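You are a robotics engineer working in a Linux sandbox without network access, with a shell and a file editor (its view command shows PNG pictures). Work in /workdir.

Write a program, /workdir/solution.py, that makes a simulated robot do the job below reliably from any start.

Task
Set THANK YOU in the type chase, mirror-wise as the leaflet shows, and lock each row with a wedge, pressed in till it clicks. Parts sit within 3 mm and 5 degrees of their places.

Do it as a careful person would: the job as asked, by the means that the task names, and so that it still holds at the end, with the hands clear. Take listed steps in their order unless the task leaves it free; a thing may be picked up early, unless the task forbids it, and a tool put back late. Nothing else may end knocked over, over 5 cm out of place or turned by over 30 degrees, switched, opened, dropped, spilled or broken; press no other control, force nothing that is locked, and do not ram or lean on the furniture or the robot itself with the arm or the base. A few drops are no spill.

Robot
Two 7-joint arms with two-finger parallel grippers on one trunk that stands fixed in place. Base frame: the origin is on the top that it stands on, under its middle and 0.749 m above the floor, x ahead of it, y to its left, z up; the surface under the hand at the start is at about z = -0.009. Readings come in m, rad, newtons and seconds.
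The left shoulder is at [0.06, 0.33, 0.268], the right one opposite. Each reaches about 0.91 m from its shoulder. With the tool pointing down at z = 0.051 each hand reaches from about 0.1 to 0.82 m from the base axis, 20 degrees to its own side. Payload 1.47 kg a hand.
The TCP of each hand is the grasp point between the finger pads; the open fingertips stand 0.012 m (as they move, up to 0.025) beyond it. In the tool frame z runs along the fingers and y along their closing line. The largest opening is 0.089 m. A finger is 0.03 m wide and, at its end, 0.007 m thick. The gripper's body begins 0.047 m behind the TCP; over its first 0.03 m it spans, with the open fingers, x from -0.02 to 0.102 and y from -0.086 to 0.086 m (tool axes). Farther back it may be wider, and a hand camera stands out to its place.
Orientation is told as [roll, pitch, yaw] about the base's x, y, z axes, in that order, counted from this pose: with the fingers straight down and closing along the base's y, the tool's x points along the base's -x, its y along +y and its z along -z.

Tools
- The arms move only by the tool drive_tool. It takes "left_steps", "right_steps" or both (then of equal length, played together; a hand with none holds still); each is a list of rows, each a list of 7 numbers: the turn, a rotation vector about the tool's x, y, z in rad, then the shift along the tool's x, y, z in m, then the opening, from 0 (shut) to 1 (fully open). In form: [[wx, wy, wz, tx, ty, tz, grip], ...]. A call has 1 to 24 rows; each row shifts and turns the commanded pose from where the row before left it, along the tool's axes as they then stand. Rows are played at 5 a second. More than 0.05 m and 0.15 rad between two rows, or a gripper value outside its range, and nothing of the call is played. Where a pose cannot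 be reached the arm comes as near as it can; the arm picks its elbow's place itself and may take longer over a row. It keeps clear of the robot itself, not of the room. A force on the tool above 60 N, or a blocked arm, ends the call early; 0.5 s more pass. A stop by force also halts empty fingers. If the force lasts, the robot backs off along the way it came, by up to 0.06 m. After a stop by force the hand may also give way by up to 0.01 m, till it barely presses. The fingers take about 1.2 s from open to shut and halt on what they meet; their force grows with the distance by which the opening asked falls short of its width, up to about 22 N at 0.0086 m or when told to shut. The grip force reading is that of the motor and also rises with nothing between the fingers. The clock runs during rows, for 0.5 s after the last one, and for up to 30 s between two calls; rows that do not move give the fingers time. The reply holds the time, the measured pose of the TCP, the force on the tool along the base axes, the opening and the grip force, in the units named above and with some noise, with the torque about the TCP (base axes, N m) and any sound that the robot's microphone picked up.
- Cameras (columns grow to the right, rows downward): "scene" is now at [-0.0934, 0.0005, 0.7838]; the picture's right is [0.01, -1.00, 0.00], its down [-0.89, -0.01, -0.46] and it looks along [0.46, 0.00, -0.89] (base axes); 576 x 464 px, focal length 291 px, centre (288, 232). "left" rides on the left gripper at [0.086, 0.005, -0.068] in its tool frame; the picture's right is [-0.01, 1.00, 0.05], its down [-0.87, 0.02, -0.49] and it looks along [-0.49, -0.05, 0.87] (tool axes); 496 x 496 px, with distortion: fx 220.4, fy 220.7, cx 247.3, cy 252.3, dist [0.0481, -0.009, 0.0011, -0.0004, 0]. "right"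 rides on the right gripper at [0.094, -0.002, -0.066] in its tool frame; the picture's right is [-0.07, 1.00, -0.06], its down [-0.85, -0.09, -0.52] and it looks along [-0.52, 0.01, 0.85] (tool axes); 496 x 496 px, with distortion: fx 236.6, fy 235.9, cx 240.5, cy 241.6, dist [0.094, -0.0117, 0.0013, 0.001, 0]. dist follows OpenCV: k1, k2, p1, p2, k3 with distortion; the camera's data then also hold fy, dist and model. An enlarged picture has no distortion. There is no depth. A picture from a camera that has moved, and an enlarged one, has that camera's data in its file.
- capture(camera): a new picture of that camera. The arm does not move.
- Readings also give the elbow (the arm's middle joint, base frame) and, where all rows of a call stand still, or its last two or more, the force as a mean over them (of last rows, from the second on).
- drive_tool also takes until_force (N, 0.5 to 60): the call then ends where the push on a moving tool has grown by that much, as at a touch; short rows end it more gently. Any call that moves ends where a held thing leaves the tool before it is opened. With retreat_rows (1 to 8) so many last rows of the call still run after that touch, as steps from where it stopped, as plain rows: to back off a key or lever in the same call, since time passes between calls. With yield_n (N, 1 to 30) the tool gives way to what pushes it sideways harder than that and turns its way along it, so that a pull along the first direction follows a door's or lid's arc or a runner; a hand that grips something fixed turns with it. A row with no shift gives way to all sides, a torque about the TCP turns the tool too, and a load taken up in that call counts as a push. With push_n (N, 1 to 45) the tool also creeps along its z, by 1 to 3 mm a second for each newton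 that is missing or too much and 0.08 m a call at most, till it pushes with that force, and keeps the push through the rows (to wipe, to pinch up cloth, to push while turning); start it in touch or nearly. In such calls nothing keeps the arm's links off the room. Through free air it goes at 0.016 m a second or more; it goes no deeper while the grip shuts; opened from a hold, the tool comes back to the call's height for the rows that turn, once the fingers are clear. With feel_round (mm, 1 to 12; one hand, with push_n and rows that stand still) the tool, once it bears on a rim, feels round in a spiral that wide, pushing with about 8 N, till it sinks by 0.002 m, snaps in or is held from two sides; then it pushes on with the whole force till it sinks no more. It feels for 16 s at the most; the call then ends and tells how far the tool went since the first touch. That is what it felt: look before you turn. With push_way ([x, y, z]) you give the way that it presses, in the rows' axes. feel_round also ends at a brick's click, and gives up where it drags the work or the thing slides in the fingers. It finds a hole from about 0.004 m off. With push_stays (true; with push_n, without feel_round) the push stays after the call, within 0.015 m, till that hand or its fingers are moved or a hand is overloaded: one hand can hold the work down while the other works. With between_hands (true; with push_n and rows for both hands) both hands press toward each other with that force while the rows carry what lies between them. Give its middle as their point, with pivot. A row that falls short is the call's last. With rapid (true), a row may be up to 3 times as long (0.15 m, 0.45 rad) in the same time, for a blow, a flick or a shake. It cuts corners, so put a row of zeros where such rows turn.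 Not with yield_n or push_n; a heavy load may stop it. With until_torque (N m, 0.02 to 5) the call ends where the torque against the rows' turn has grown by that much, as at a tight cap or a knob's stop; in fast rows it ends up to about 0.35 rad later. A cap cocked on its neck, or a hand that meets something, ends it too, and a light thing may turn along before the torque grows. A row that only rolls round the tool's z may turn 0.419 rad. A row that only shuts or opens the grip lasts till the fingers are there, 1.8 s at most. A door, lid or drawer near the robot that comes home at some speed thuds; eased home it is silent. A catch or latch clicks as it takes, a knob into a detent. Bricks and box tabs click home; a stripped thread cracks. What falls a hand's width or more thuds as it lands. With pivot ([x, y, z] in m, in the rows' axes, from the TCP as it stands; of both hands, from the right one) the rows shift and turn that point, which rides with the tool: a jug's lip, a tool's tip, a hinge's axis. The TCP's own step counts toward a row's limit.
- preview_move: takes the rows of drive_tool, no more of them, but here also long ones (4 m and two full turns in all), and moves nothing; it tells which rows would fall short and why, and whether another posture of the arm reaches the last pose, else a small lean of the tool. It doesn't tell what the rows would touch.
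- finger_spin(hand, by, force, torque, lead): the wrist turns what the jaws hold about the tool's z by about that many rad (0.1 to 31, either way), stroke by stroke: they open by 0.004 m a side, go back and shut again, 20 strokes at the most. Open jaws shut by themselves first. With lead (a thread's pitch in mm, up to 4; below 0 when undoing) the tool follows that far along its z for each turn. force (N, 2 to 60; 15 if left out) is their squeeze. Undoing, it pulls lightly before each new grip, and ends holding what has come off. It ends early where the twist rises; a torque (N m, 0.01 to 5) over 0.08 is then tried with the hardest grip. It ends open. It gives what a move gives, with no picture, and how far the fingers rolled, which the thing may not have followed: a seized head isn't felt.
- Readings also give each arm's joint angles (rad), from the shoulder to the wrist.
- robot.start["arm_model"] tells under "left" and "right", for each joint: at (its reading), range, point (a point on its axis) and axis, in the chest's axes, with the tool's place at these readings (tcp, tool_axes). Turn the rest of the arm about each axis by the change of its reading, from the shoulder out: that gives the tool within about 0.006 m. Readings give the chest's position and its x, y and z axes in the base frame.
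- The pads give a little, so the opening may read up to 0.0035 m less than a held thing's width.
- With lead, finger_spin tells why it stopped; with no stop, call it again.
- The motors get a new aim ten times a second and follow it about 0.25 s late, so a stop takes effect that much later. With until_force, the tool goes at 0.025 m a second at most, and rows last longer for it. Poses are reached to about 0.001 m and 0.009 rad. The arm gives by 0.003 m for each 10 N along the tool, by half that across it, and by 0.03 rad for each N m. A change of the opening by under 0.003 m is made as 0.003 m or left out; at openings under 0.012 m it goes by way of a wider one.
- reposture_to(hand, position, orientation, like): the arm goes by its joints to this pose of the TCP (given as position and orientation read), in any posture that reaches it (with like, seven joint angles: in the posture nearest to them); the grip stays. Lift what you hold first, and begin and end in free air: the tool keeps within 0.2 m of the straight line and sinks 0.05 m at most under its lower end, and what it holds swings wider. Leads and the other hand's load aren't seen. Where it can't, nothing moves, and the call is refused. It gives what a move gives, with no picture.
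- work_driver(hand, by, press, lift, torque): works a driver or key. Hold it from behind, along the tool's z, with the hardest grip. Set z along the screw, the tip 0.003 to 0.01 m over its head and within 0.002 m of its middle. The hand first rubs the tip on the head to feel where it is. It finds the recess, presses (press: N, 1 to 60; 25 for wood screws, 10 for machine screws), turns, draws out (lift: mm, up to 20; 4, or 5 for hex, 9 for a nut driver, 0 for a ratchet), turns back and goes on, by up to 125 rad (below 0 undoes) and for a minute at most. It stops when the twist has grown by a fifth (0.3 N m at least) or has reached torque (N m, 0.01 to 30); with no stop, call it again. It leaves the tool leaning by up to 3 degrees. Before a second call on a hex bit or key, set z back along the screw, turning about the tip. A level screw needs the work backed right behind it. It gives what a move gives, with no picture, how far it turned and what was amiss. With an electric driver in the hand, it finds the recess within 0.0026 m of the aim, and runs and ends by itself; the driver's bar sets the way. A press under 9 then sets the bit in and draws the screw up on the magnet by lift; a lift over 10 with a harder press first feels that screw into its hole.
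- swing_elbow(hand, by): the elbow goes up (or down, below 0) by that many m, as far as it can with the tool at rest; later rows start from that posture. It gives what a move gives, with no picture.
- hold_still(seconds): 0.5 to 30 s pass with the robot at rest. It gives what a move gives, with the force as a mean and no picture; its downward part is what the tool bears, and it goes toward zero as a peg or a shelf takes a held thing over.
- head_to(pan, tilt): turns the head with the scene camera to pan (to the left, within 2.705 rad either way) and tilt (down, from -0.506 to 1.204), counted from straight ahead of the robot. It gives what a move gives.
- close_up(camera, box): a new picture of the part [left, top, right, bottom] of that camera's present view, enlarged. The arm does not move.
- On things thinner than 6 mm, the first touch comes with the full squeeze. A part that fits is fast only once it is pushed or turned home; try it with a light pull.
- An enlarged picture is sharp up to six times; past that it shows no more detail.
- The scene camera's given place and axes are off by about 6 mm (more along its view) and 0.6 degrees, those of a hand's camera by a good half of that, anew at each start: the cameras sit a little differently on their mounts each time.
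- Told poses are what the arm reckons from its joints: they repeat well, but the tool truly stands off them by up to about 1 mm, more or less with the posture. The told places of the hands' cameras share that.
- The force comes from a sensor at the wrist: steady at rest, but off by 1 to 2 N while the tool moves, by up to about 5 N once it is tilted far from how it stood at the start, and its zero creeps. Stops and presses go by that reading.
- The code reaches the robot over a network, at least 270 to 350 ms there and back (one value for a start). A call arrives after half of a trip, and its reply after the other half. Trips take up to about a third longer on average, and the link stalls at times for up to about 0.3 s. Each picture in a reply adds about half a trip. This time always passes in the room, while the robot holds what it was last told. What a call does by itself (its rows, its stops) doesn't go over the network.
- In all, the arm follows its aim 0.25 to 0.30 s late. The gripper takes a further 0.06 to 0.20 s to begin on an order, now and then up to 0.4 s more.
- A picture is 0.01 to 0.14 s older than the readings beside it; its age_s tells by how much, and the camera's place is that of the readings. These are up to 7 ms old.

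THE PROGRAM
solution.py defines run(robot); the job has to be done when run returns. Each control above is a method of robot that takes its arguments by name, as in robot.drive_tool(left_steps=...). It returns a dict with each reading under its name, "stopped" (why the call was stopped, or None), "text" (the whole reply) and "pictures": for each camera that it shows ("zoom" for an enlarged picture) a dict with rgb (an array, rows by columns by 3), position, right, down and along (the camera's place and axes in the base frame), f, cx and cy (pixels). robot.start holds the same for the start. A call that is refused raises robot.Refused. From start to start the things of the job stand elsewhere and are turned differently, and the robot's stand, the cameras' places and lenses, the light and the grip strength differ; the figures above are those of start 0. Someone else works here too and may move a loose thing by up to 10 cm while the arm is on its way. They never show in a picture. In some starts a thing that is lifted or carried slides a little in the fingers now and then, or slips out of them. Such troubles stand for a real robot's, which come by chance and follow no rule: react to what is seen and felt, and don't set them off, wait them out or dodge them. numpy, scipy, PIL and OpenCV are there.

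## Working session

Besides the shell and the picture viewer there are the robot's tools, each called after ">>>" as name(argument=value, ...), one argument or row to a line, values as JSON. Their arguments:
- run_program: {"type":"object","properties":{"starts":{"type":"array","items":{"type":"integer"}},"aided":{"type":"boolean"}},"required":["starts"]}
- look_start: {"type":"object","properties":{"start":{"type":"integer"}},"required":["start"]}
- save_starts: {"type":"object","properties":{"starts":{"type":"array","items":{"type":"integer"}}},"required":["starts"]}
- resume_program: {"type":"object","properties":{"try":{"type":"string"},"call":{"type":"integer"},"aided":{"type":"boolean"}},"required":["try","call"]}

Start 0 reads:
clock: 0.0
left_position: [0.5078, 0.036, 0.3298]
left_orientation: [0.0, 0.0, 0.0]
left_force: [0.0, 0.0, 0.0]
left_moment: [0.0, 0.0, 0.0]
left_grip_width: 0.0888
left_grip_force: 0.1
left_joint angles: [0.23, 0.216, 0.407, 1.499, -0.086, 1.443, -2.501]
left_elbow: [0.1629, 0.285, 0.5441]
right_position: [0.4828, -0.3683, 0.2534]
right_orientation: [-0.002, 0.0, -0.002]
right_force: [0.0, 0.0, 0.0]
right_moment: [0.0, 0.0, 0.0]
right_grip_width: 0.0888
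right_grip_force: 0.1
right_joint angles: [1.562, -0.969, -1.185, 2.072, -0.869, 1.571, -2.527]
right_elbow: [0.107, -0.5611, 0.4501]
chest position: [-0.0, 0.0001, 0.2682]
chest axes: [[1.0, -0.0004, 0.0], [0.0004, 1.0, 0.0], [0.0, 0.0, 1.0]]
head pan, tilt: [0.007, 1.087]
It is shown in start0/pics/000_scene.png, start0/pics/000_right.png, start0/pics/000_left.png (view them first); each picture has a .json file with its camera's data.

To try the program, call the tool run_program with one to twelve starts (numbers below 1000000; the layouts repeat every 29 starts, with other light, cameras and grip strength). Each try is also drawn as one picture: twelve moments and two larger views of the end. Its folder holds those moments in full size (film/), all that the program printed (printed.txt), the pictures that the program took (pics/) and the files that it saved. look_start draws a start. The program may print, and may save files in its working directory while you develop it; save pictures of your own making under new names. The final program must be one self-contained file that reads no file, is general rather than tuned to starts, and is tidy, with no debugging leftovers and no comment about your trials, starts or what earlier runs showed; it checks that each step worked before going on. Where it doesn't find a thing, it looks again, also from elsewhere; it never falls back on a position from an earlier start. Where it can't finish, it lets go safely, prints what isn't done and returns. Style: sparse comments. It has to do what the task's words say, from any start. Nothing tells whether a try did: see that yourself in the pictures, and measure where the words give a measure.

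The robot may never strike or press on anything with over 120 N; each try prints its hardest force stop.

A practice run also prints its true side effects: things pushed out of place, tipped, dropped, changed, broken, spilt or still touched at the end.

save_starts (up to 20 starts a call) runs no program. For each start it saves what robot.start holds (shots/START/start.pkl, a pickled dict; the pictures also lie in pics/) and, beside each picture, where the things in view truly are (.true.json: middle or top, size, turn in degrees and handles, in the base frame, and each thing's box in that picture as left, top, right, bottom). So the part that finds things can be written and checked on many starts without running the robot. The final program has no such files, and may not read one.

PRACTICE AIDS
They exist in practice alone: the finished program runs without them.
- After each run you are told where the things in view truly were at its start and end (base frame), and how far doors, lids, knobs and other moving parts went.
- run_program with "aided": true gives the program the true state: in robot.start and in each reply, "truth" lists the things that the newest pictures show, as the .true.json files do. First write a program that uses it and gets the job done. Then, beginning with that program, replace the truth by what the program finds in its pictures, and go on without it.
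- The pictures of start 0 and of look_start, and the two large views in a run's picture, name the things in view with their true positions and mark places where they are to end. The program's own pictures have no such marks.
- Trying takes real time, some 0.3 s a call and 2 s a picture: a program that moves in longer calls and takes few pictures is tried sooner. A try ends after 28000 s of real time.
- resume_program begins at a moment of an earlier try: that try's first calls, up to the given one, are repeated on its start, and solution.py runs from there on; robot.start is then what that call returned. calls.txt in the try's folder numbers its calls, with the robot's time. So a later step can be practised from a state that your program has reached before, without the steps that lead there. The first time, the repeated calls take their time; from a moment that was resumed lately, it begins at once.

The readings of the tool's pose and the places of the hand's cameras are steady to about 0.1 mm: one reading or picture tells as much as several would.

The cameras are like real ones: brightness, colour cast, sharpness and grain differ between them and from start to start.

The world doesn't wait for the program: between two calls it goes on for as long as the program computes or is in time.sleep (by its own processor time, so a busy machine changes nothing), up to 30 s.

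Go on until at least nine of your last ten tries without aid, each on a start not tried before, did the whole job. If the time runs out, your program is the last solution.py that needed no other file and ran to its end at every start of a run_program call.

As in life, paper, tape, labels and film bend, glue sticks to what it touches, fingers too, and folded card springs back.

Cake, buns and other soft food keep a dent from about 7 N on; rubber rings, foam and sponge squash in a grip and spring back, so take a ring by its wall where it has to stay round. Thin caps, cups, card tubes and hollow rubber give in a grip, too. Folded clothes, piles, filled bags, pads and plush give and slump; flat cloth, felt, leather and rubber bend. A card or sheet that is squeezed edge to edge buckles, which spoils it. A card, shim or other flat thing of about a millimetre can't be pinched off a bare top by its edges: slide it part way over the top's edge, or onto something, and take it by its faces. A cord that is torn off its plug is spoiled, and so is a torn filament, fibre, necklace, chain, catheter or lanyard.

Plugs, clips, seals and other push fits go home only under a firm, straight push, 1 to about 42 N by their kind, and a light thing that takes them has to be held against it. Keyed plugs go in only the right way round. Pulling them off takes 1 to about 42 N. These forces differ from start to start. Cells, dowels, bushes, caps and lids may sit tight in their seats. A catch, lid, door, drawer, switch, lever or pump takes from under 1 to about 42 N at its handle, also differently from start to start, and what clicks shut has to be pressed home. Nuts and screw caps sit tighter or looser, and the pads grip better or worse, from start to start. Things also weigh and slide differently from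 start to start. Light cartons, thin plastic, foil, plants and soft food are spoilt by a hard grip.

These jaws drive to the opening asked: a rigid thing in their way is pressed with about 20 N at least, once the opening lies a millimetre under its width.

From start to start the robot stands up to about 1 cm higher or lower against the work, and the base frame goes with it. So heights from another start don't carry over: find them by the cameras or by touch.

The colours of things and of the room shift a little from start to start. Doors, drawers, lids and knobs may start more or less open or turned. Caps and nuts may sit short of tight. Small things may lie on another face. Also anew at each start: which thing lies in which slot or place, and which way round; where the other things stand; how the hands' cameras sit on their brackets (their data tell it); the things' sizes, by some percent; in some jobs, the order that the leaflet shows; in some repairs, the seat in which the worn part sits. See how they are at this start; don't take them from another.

```bash
cd /workdir && ls -laR . | head -50 && cat start0/pics/*.json; nproc; free -g; python3 -V
```

```text
.:
total 16
drwxr-xr-x  4 agent agent 4096 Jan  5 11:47 .
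drwxr-xr-x 22 root  root  4096 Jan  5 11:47 ..
drwxr-xr-x  2 agent agent 4096 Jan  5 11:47 pics
drwxr-xr-x  3 agent agent 4096 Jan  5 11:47 start0

./pics:
total 8
drwxr-xr-x 2 agent agent 4096 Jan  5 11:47 .
drwxr-xr-x 4 agent agent 4096 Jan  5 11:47 ..

./start0:
total 12
drwxr-xr-x 3 agent agent 4096 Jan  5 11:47 .
drwxr-xr-x 4 agent agent 4096 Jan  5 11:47 ..
drwxr-xr-x 2 agent agent 4096 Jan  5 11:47 pics

./start0/pics:
total 1172
drwxr-xr-x 2 agent agent   4096 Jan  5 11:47 .
drwxr-xr-x 3 agent agent   4096 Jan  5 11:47 ..
-rw-r--r-- 1 agent agent    277 Jan  1  1970 000_left.json
-rw-r--r-- 1 agent agent 396803 Jan  1  1970 000_left.png
-rw-r--r-- 1 agent agent    274 Jan  1  1970 000_right.json
-rw-r--r-- 1 agent agent 344134 Jan  1  1970 000_right.png
-rw-r--r-- 1 agent agent    196 Jan  1  1970 000_scene.json
-rw-r--r-- 1 agent agent 432707 Jan  1  1970 000_scene.png
{"position": [0.4212, 0.0416, 0.3977], "right": [0.0115, 0.9984, -0.0553], "down": [0.8698, 0.0174, 0.4931], "along": [0.4932, -0.0539, -0.8682], "f": 220.4, "cx": 247.3, "cy": 252.3, "fy": 220.7, "dist": [0.0481, -0.009, 0.0011, -0.0004, 0], "model": "radial", "age_s": 0.022}{"position": [0.3878, -0.3688, 0.3185], "right": [0.0736, 0.9957, 0.056], "down": [0.8501, -0.0921, 0.5185], "along": [0.5215, 0.0094, -0.8532], "f": 236.6, "cx": 240.5, "cy": 241.6, "fy": 235.9, "dist": [0.094, -0.0117, 0.0013, 0.001, 0], "model": "radial", "age_s": 0.038}{"position": [-0.0934, 0.0005, 0.7838], "right": [0.0069, -1.0, 0.0], "down": [-0.8854, -0.0061, -0.4648], "along": [0.4648, 0.0032, -0.8854], "f": 290.9, "cx": 288.0, "cy": 232.0, "age_s": 0.023}2
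               total        used        free      shared  buff/cache   available
Mem:               3           0           3           0           0           3
Swap:              0           0           0
Python 3.13.15
```

View /workdir/start0/pics/000_scene.png

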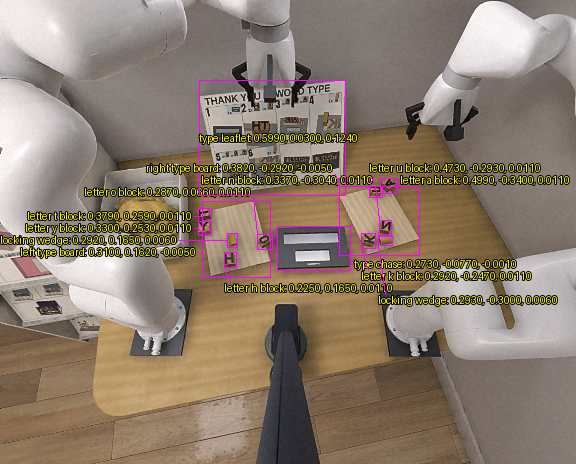

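View /workdir/start0/pics/000_right.png

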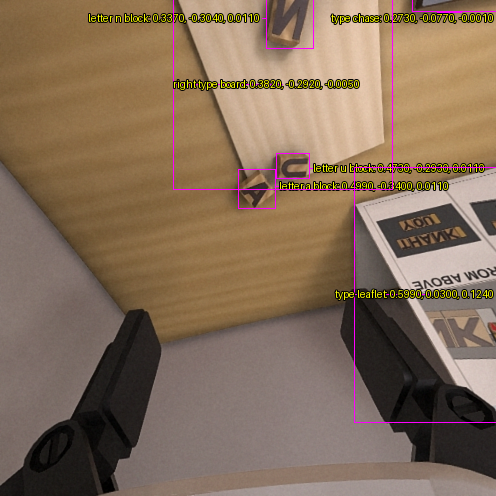

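View /workdir/start0/pics/000_left.png

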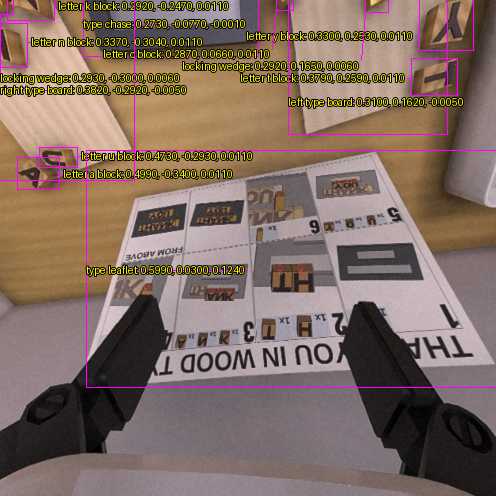

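>>> save_starts(
  starts=[0,1,2,3,4,5,6,7,8,9,10,11,12,13,14],
)

```text
shots/0: start.pkl, pics/000_scene.true.json, pics/000_right.true.json, pics/000_left.true.json
shots/1: start.pkl, pics/000_scene.true.json, pics/000_right.true.json, pics/000_left.true.json
shots/2: start.pkl, pics/000_scene.true.json, pics/000_right.true.json, pics/000_left.true.json
shots/3: start.pkl, pics/000_scene.true.json, pics/000_right.true.json, pics/000_left.true.json
shots/4: start.pkl, pics/000_scene.true.json, pics/000_right.true.json, pics/000_left.true.json
shots/5: start.pkl, pics/000_scene.true.json, pics/000_right.true.json, pics/000_left.true.json
shots/6: start.pkl, pics/000_scene.true.json, pics/000_right.true.json, pics/000_left.true.json
shots/7: start.pkl, pics/000_scene.true.json, pics/000_right.true.json, pics/000_left.true.json
shots/8: start.pkl, pics/000_scene.true.json, pics/000_right.true.json, pics/000_left.true.json
shots/9: start.pkl, pics/000_scene.true.json, pics/000_right.true.json, pics/000_left.true.json
shots/10: start.pkl, pics/000_scene.true.json, pics/000_right.true.json, pics/000_left.true.json
shots/11: start.pkl, pics/000_scene.true.json, pics/000_right.true.json, pics/000_left.true.json
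shots/12: start.pkl, pics/000_scene.true.json, pics/000_right.true.json, pics/000_left.true.json
shots/13: start.pkl, pics/000_scene.true.json, pics/000_right.true.json, pics/000_left.true.json
shots/14: start.pkl, pics/000_scene.true.json, pics/000_right.true.json, pics/000_left.true.json
```

```bash
cd /workdir && ls -R shots | head -30; cat shots/0/pics/*scene*.true.json; python3 -c "
import pickle
d=pickle.load(open('shots/0/start.pkl','rb'))
for k,v in d.items():
    if k!='pictures': print(k,':',v)
print({k:{a:(b if a!='rgb' else b.shape) for a,b in v.items()} for k,v in d['pictures'].items()})
"; pip list 2>/dev/null
```

```text
shots:
0
1
10
11
12
13
14
2
3
4
5
6
7
8
9

shots/0:
pics
start.pkl

shots/0/pics:
000_left.json
000_left.png
000_left.true.json
000_right.json
000_right.png
000_right.true.json
000_scene.json
000_scene.png
{"time_s": 0.0, "things": [{"name": "type chase", "centre": [0.273, -0.077, -0.001], "size": [0.211, 0.132, 0.017], "yaw": -88.0, "tilt": 0, "foot_top_z": [-0.009, 0.008], "box": [277, 226, 350, 270]}, {"name": "letter t block", "centre": [0.379, 0.259, 0.011], "size": [0.027, 0.035, 0.024], "yaw": 12.0, "tilt": 0, "foot_top_z": [-0.001, 0.023], "box": [198, 208, 211, 221]}, {"name": "letter h block", "centre": [0.225, 0.165, 0.011], "size": [0.028, 0.035, 0.024], "yaw": 98.0, "tilt": 0, "foot_top_z": [-0.001, 0.023], "box": [224, 252, 236, 267]}, {"name": "letter a block", "centre": [0.499, -0.34, 0.011], "size": [0.033, 0.035, 0.024], "yaw": 35.0, "tilt": 0, "foot_top_z": [-0.001, 0.023], "box": [380, 178, 396, 193]}, {"name": "letter n block", "centre": [0.337, -0.304, 0.011], "size": [0.03, 0.035, 0.024], "yaw": 75.0, "tilt": 0, "foot_top_z": [-0.001, 0.023], "box": [379, 220, 391, 235]}, {"name": "letter k block", "centre": [0.292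, -0.247, 0.011], "size": [0.031, 0.035, 0.024], "yaw": 167.0, "tilt": 0, "foot_top_z": [-0.001, 0.023], "box": [361, 233, 375, 248]}, {"name": "letter y block", "centre": [0.33, 0.253, 0.011], "size": [0.035, 0.035, 0.024], "yaw": -84.0, "tilt": 0, "foot_top_z": [-0.001, 0.023], "box": [198, 221, 211, 235]}, {"name": "letter o block", "centre": [0.287, 0.066, 0.011], "size": [0.026, 0.035, 0.024], "yaw": 35.0, "tilt": 0, "foot_top_z": [-0.001, 0.023], "box": [257, 234, 272, 249]}, {"name": "letter u block", "centre": [0.473, -0.293, 0.011], "size": [0.025, 0.035, 0.024], "yaw": -4.0, "tilt": 0, "foot_top_z": [-0.001, 0.023], "box": [369, 186, 382, 197]}, {"name": "locking wedge", "centre": [0.292, 0.165, 0.006], "size": [0.014, 0.035, 0.021], "yaw": 109.0, "tilt": 90, "foot_top_z": [-0.001, 0.014], "box": [227, 233, 237, 247]}, {"name": "locking wedge", "centre": [0.293, -0.3, 0.006], "size": [0.014, 0.035, 0.021], "yaw": -173.0, "tilt": 90, "foot_top_z": [-0.001, 0.014], "box": [378, 236, 392, 245]}, {"name": "type leaflet", "centre": [0.599, 0.03, 0.124], "size": [0.42, 0.193, 0.265], "yaw": -79.0, "tilt": 0, "foot_top_z": [-0.009, 0.256], "box": [199, 80, 345, 195]}, {"name": "right type board", "centre": [0.382, -0.292, -0.005], "size": [0.175, 0.221, 0.008], "yaw": -72.0, "tilt": 0, "foot_top_z": [-0.009, -0.001], "box": [339, 186, 419, 255]}, {"name": "left type board", "centre": [0.31, 0.162, -0.005], "size": [0.175, 0.221, 0.008], "yaw": -74.0, "tilt": 0, "foot_top_z": [-0.009, -0.001], "box": [202, 201, 270, 277]}]}stopped : None
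text : clock: 0.0
left_position: [0.5078, 0.036, 0.3298]
left_orientation: [0.0, 0.0, 0.0]
left_force: [0.0, 0.0, 0.0]
left_moment: [0.0, 0.0, 0.0]
left_grip_width: 0.0888
left_grip_force: 0.1
left_joint angles: [0.23, 0.216, 0.407, 1.499, -0.086, 1.443, -2.501]
left_elbow: [0.1629, 0.285, 0.5441]
right_position: [0.4828, -0.3683, 0.2534]
right_orientation: [-0.002, 0.0, -0.002]
right_force: [0.0, 0.0, 0.0]
right_moment: [0.0, 0.0, 0.0]
right_grip_width: 0.0888
right_grip_force: 0.1
right_joint angles: [1.562, -0.969, -1.185, 2.072, -0.869, 1.571, -2.527]
right_elbow: [0.107, -0.5611, 0.4501]
chest position: [-0.0, 0.0001, 0.2682]
chest axes: [[1.0, -0.0004, 0.0], [0.0004, 1.0, 0.0], [0.0, 0.0, 1.0]]
head pan, tilt: [0.007, 1.087]
clock : 0.0
left_position : [0.5078, 0.036, 0.3298]
left_orientation : [0.0, 0.0, 0.0]
left_force : [0.0, 0.0, 0.0]
left_moment : [0.0, 0.0, 0.0]
left_grip_width : 0.0888
left_grip_force : 0.1
left_joint angles : [0.23, 0.216, 0.407, 1.499, -0.086, 1.443, -2.501]
left_elbow : [0.1629, 0.285, 0.5441]
right_position : [0.4828, -0.3683, 0.2534]
right_orientation : [-0.002, 0.0, -0.002]
right_force : [0.0, 0.0, 0.0]
right_moment : [0.0, 0.0, 0.0]
right_grip_width : 0.0888
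right_grip_force : 0.1
right_joint angles : [1.562, -0.969, -1.185, 2.072, -0.869, 1.571, -2.527]
right_elbow : [0.107, -0.5611, 0.4501]
chest position : [-0.0, 0.0001, 0.2682]
chest axes : [[1.0, -0.0004, 0.0], [0.0004, 1.0, 0.0], [0.0, 0.0, 1.0]]
head pan, tilt : [0.007, 1.087]
arm_model : {'left': {'at': [0.23073, 0.21712, 0.40631, 1.49941, -0.08587, 1.44339, -2.50158], 'range': [[-3.05433, 3.05433], [-2.02458, 2.05949], [-3.05433, 3.05433], [-0.05236, 3.15905], [-3.05433, 3.05433], [-1.65806, 3.10669], [-3.05433, 3.05433]], 'point': [[0.06, 0.33, 0.0], [0.06, 0.33, 0.0], [0.1215, 0.3156, 0.2862], [0.1626, 0.2846, 0.2758], [0.447, 0.0813, 0.3086], [0.447, 0.0813, 0.3086], [0.5079, 0.036, 0.2115]], 'axis': [[0.0, 0.0, -1.0], [0.2287, 0.9735, 0.0], [-0.2097, 0.0493, -0.9765], [0.5858, 0.806, -0.0851], [-0.7958, 0.5919, 0.1278], [0.5968, 0.8024, -0.0002], [0.0008, -0.0004, 1.0]], 'slides': [False, False, False, False, False, False, False], 'tcp': [0.5078, 0.0361, 0.0617], 'tool_axes': [[-1.0, -0.0006, 0.0008], [-0.0006, 1.0, 0.0004], [-0.0008, 0.0004, -1.0]]}, 'right': {'at': [1.56277, -0.96779, -1.18543, 2.07136, -0.869, 1.57097, -2.52759], 'range': [[-3.05433, 3.05433], [-2.02458, 2.05949], [-3.05433, 3.05433], [-0.05236, 3.15905], [-3.05433, 3.05433], [-1.65806, 3.10669], [-3.05433, 3.05433]], 'point': [[0.06, -0.33, 0.0], [0.06, -0.33, 0.0], [0.058, -0.5713, 0.1662], [0.1068, -0.5605, 0.1825], [0.4209, -0.4117, 0.2324], [0.4209, -0.4117, 0.2324], [0.483, -0.368, 0.1353]], 'axis': [[0.0, 0.0, 1.0], [-1.0, 0.0081, 0.0], [-0.0067, -0.8236, 0.5671], [-0.3717, 0.5285, 0.7632], [0.8177, 0.5757, -0.0005], [-0.5757, 0.8177, -0.0008], [-0.0001, -0.001, -1.0]], 'slides': [False, False, False, False, False, False, False], 'tcp': [0.483, -0.3682, -0.0145], 'tool_axes': [[-1.0, 0.0006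, 0.0001], [0.0006, 1.0, -0.001], [-0.0001, -0.001, -1.0]]}}
{'scene': {'position': array([-9.340e-02,  5.000e-04,  7.838e-01]), 'right': array([ 0.0069, -1.    ,  0.    ]), 'down': array([-0.8854, -0.0061, -0.4648]), 'along': array([ 0.4648,  0.0032, -0.8854]), 'f': 290.9, 'cx': 288.0, 'cy': 232.0, 'age_s': 0.023, 'rgb': (464, 576, 3)}, 'right': {'position': array([ 0.3878, -0.3688,  0.3185]), 'right': array([0.0736, 0.9957, 0.056 ]), 'down': array([ 0.8501, -0.0921,  0.5185]), 'along': array([ 0.5215,  0.0094, -0.8532]), 'f': 236.6, 'cx': 240.5, 'cy': 241.6, 'fy': 235.9, 'dist': array([ 0.094 , -0.0117,  0.0013,  0.001 ,  0.    ]), 'model': 'radial', 'age_s': 0.038, 'rgb': (496, 496, 3)}, 'left': {'position': array([0.4212, 0.0416, 0.3977]), 'right': array([ 0.0115,  0.9984, -0.0553]), 'down': array([0.8698, 0.0174, 0.4931]), 'along': array([ 0.4932, -0.0539, -0.8682]), 'f': 220.4, 'cx': 247.3, 'cy': 252.3, 'fy': 220.7, 'dist': array([ 0.0481, -0.009 ,  0.0011, -0.0004,  0.    ]), 'model': 'radial', 'age_s': 0.022, 'rgb': (496, 496, 3)}}
```

```bash
cd /workdir && python3 -c "
import cv2, numpy, scipy; print(cv2.__version__, numpy.__version__, scipy.__version__)
import numpy as np
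ims=[cv2.imread(f'shots/{i}/pics/000_scene.png') for i in range(1,13)]
cv2.imwrite('/tmp/m.png', np.vstack([np.hstack(ims[i*3:i*3+3]) for i in range(2)]))
cv2.imwrite('/tmp/m2.png', np.vstack([np.hstack(ims[6+i*3:6+i*3+3]) for i in range(2)]))
"; fc-list | head; python3 -c "import torch" ; python3 -c "import sklearn"; python3 -c "import matplotlib"; which gcc g++ cc
```

```text
4.12.0 2.3.5 1.16.1bash: fc-list: command not found
Traceback (most recent call last):
  File "<string>", line 1, in <module>
    import torch
ModuleNotFoundError: No module named 'torch'
Traceback (most recent call last):
  File "<string>", line 1, in <module>
    import sklearn
ModuleNotFoundError: No module named 'sklearn'
Traceback (most recent call last):
  File "<string>", line 1, in <module>
    import matplotlib
ModuleNotFoundError: No module named 'matplotlib'
which: no gcc in (/usr/local/sbin:/usr/local/bin:/usr/sbin:/usr/bin:/sbin:/bin)
which: no g++ in (/usr/local/sbin:/usr/local/bin:/usr/sbin:/usr/bin:/sbin:/bin)
which: no cc in (/usr/local/sbin:/usr/local/bin:/usr/sbin:/usr/bin:/sbin:/bin)
```

View /tmp/m.png

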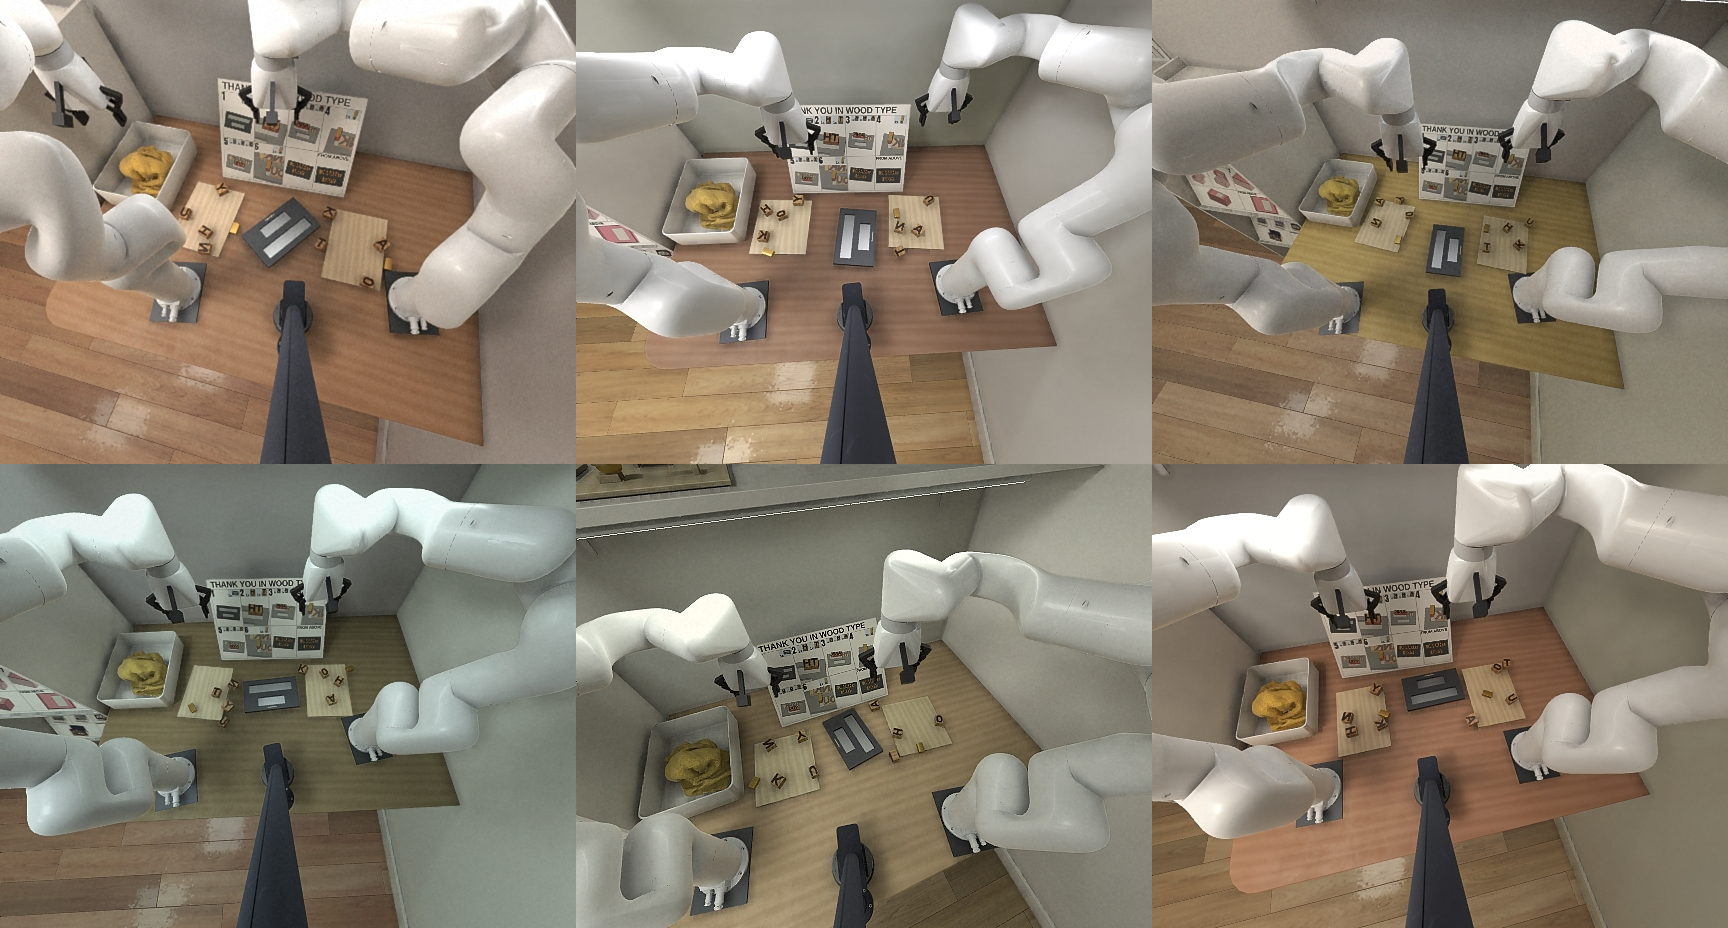

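>>> save_starts(
  starts=[15,16,17,18,19,20],
)

```text
shots/15: start.pkl, pics/000_scene.true.json, pics/000_right.true.json, pics/000_left.true.json
shots/16: start.pkl, pics/000_scene.true.json, pics/000_right.true.json, pics/000_left.true.json
shots/17: start.pkl, pics/000_scene.true.json, pics/000_right.true.json, pics/000_left.true.json
shots/18: start.pkl, pics/000_scene.true.json, pics/000_right.true.json, pics/000_left.true.json
shots/19: start.pkl, pics/000_scene.true.json, pics/000_right.true.json, pics/000_left.true.json
shots/20: start.pkl, pics/000_scene.true.json, pics/000_right.true.json, pics/000_left.true.json
```

```bash
cd /workdir && cat > solution.py <<'E'
def run(robot):
    robot.close_up(camera='scene', box=[270,215,360,285])
    robot.close_up(camera='scene', box=[190,195,280,280])
    robot.close_up(camera='scene', box=[335,175,425,260])
    for _ in range(1):
        r=robot.drive_tool(left_steps=[[0,0,0,0.01,0,0,1]]*8+[[0,-0.06,0,0,0,0,1]]*4)
        print(r['text'])
    robot.close_up(camera='left', box=[80,80,496,420])
    robot.close_up(camera='scene', box=[195,75,350,200])
E
python3 - <<'E'
import json,pickle
for i in range(21):
    t=json.load(open(f'/workdir/shots/{i}/pics/000_scene.true.json'))['things']
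    d=pickle.load(open(f'/workdir/shots/{i}/start.pkl','rb'))
    print(i,d['left_position'],d['left_orientation'],d['right_position'],d['right_orientation'],d['head pan, tilt'],d['pictures']['scene']['f'],d['pictures']['scene']['position'])
    if i<5:
      for x in t: print('   ',x['name'],x['centre'],x['size'],x['yaw'],x['tilt'],x['foot_top_z'])
E
```

```text
0 [0.5078, 0.036, 0.3298] [0.0, 0.0, 0.0] [0.4828, -0.3683, 0.2534] [-0.002, 0.0, -0.002] [0.007, 1.087] 290.9 [-9.340e-02  5.000e-04  7.838e-01]
    type chase [0.273, -0.077, -0.001] [0.211, 0.132, 0.017] -88.0 0 [-0.009, 0.008]
    letter t block [0.379, 0.259, 0.011] [0.027, 0.035, 0.024] 12.0 0 [-0.001, 0.023]
    letter h block [0.225, 0.165, 0.011] [0.028, 0.035, 0.024] 98.0 0 [-0.001, 0.023]
    letter a block [0.499, -0.34, 0.011] [0.033, 0.035, 0.024] 35.0 0 [-0.001, 0.023]
    letter n block [0.337, -0.304, 0.011] [0.03, 0.035, 0.024] 75.0 0 [-0.001, 0.023]
    letter k block [0.292, -0.247, 0.011] [0.031, 0.035, 0.024] 167.0 0 [-0.001, 0.023]
    letter y block [0.33, 0.253, 0.011] [0.035, 0.035, 0.024] -84.0 0 [-0.001, 0.023]
    letter o block [0.287, 0.066, 0.011] [0.026, 0.035, 0.024] 35.0 0 [-0.001, 0.023]
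    letter u block [0.473, -0.293, 0.011] [0.025, 0.035, 0.024] -4.0 0 [-0.001, 0.023]
    locking wedge [0.292, 0.165, 0.006] [0.014, 0.035, 0.021] 109.0 90 [-0.001, 0.014]
    locking wedge [0.293, -0.3, 0.006] [0.014, 0.035, 0.021] -173.0 90 [-0.001, 0.014]
    type leaflet [0.599, 0.03, 0.124] [0.42, 0.193, 0.265] -79.0 0 [-0.009, 0.256]
    right type board [0.382, -0.292, -0.005] [0.175, 0.221, 0.008] -72.0 0 [-0.009, -0.001]
    left type board [0.31, 0.162, -0.005] [0.175, 0.221, 0.008] -74.0 0 [-0.009, -0.001]
1 [0.4135, 0.4894, 0.2808] [0.0, 0.0, -0.002] [0.4587, 0.0633, 0.2595] [0.0, 0.0, 0.0] [0.049, 1.147] 270.0 [-0.0978  0.0031  0.7799]
    type chase [0.255, 0.046, 0.0] [0.214, 0.134, 0.017] 133.0 0 [-0.008, 0.009]
    letter t block [0.212, -0.078, 0.008] [0.027, 0.036, 0.024] -121.0 19 [-0.008, 0.024]
    letter h block [0.236, 0.28, 0.012] [0.029, 0.036, 0.024] -29.0 0 [0.0, 0.024]
    letter a block [0.219, -0.26, 0.012] [0.034, 0.036, 0.024] -141.0 0 [0.0, 0.024]
    letter n block [0.181, 0.273, 0.012] [0.03, 0.036, 0.024] -1.0 0 [0.0, 0.024]
    letter k block [0.32, -0.105, 0.009] [0.032, 0.036, 0.024] -30.0 14 [-0.008, 0.026]
    letter y block [0.393, 0.253, 0.012] [0.035, 0.036, 0.024] -146.0 0 [0.0, 0.024]
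    letter o block [0.1, -0.208, 0.012] [0.026, 0.036, 0.024] 158.0 0 [0.0, 0.024]
    letter u block [0.297, 0.355, 0.012] [0.025, 0.036, 0.024] -103.0 0 [0.0, 0.024]
    locking wedge [0.257, 0.194, -0.001] [0.015, 0.036, 0.021] -104.0 90 [-0.008, 0.007]
    locking wedge [0.161, -0.277, -0.001] [0.015, 0.036, 0.021] 75.0 90 [-0.008, 0.007]
    type leaflet [0.516, 0.039, 0.125] [0.42, 0.193, 0.265] -99.0 0 [-0.008, 0.257]Traceback (most recent call last):
  File "<stdin>", line 7, in <module>
KeyError: 'size'
```

>>> run_program(
  starts=[0],
  aided=true,
)

```text
start 0: the program ran to its end; ended at 6 s after 6 calls; force stops 0; side effects: none; picture: runs/003_start0/film.png
truly, at the start (base frame, m): type chase middle [0.273, -0.077, -0.001], turned -88.0 degrees; letter t block middle [0.379, 0.259, 0.011], turned 12.0 degrees; letter h block middle [0.225, 0.165, 0.011], turned 98.0 degrees; letter a block middle [0.499, -0.34, 0.011], turned 35.0 degrees; letter n block middle [0.337, -0.304, 0.011], turned 75.0 degrees; letter k block middle [0.292, -0.247, 0.011], turned 167.0 degrees; letter y block middle [0.33, 0.253, 0.011], turned -84.0 degrees; letter o block middle [0.287, 0.066, 0.011], turned 35.0 degrees; letter u block middle [0.473, -0.293, 0.011], turned -4.0 degrees; locking wedge middle [0.292, 0.165, 0.006], turned 109.0 degrees; locking wedge middle [0.293, -0.3, 0.006], turned -173.0 degrees; type leaflet middle [0.599, 0.03, 0.124], turned -79.0 degrees; right type board middle [0.382, -0.292, -0.005], turned -72.0 degrees; left type board middle [0.31, 0.162, -0.005], turned -74.0 degrees
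truly, at the end (base frame, m): type chase middle [0.273, -0.077, -0.001], turned -88.0 degrees; letter t block middle [0.379, 0.259, 0.011], turned 12.0 degrees; letter h block middle [0.225, 0.165, 0.011], turned 98.0 degrees; letter a block middle [0.499, -0.34, 0.011], turned 35.0 degrees; letter n block middle [0.337, -0.304, 0.011], turned 75.0 degrees; letter k block middle [0.292, -0.247, 0.011], turned 167.0 degrees; letter y block middle [0.33, 0.253, 0.011], turned -84.0 degrees; letter o block middle [0.287, 0.066, 0.011], turned 35.0 degrees; letter u block middle [0.473, -0.293, 0.011], turned -4.0 degrees; locking wedge middle [0.292, 0.165, 0.006], turned 109.0 degrees; locking wedge middle [0.293, -0.3, 0.006], turned -173.0 degrees; right type board middle [0.382, -0.292, -0.005], turned -72.0 degrees; type leaflet middle [0.599, 0.03, 0.124], turned -79.0 degrees; left type board middle [0.31, 0.162, -0.005], turned -74.0 degrees
clock: 4.7
left_position: [0.4276, 0.0357, 0.3297]
left_orientation: [0.002, -0.239, 0.0]
left_force: [0.0, -0.2, 0.0]
left_moment: [0.03, 0.01, 0.01]
left_grip_width: 0.0888
left_grip_force: 0.0
left_joint angles: [0.251, -0.195, 0.452, 1.993, -0.079, 1.143, -2.412]
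left_elbow: [0.044, 0.3101, 0.565]
right_position: [0.4829, -0.3681, 0.2533]
right_orientation: [-0.002, 0.0, -0.002]
right_force: [0.1, -0.2, -0.2]
right_moment: [0.03, 0.01, 0.0]
right_grip_width: 0.0888
right_grip_force: 0.1
right_joint angles: [1.562, -0.967, -1.185, 2.072, -0.869, 1.571, -2.527]
right_elbow: [0.107, -0.5611, 0.4501]
left joints allow a turn about the tool's z of: [0.698, -6.283]
chest position: [-0.0, 0.0001, 0.2682]
chest axes: [[1.0, 0.0, 0.0], [0.0, 1.0, 0.0], [0.0, 0.0, 1.0]]
head pan, tilt: [0.007, 1.087]
```

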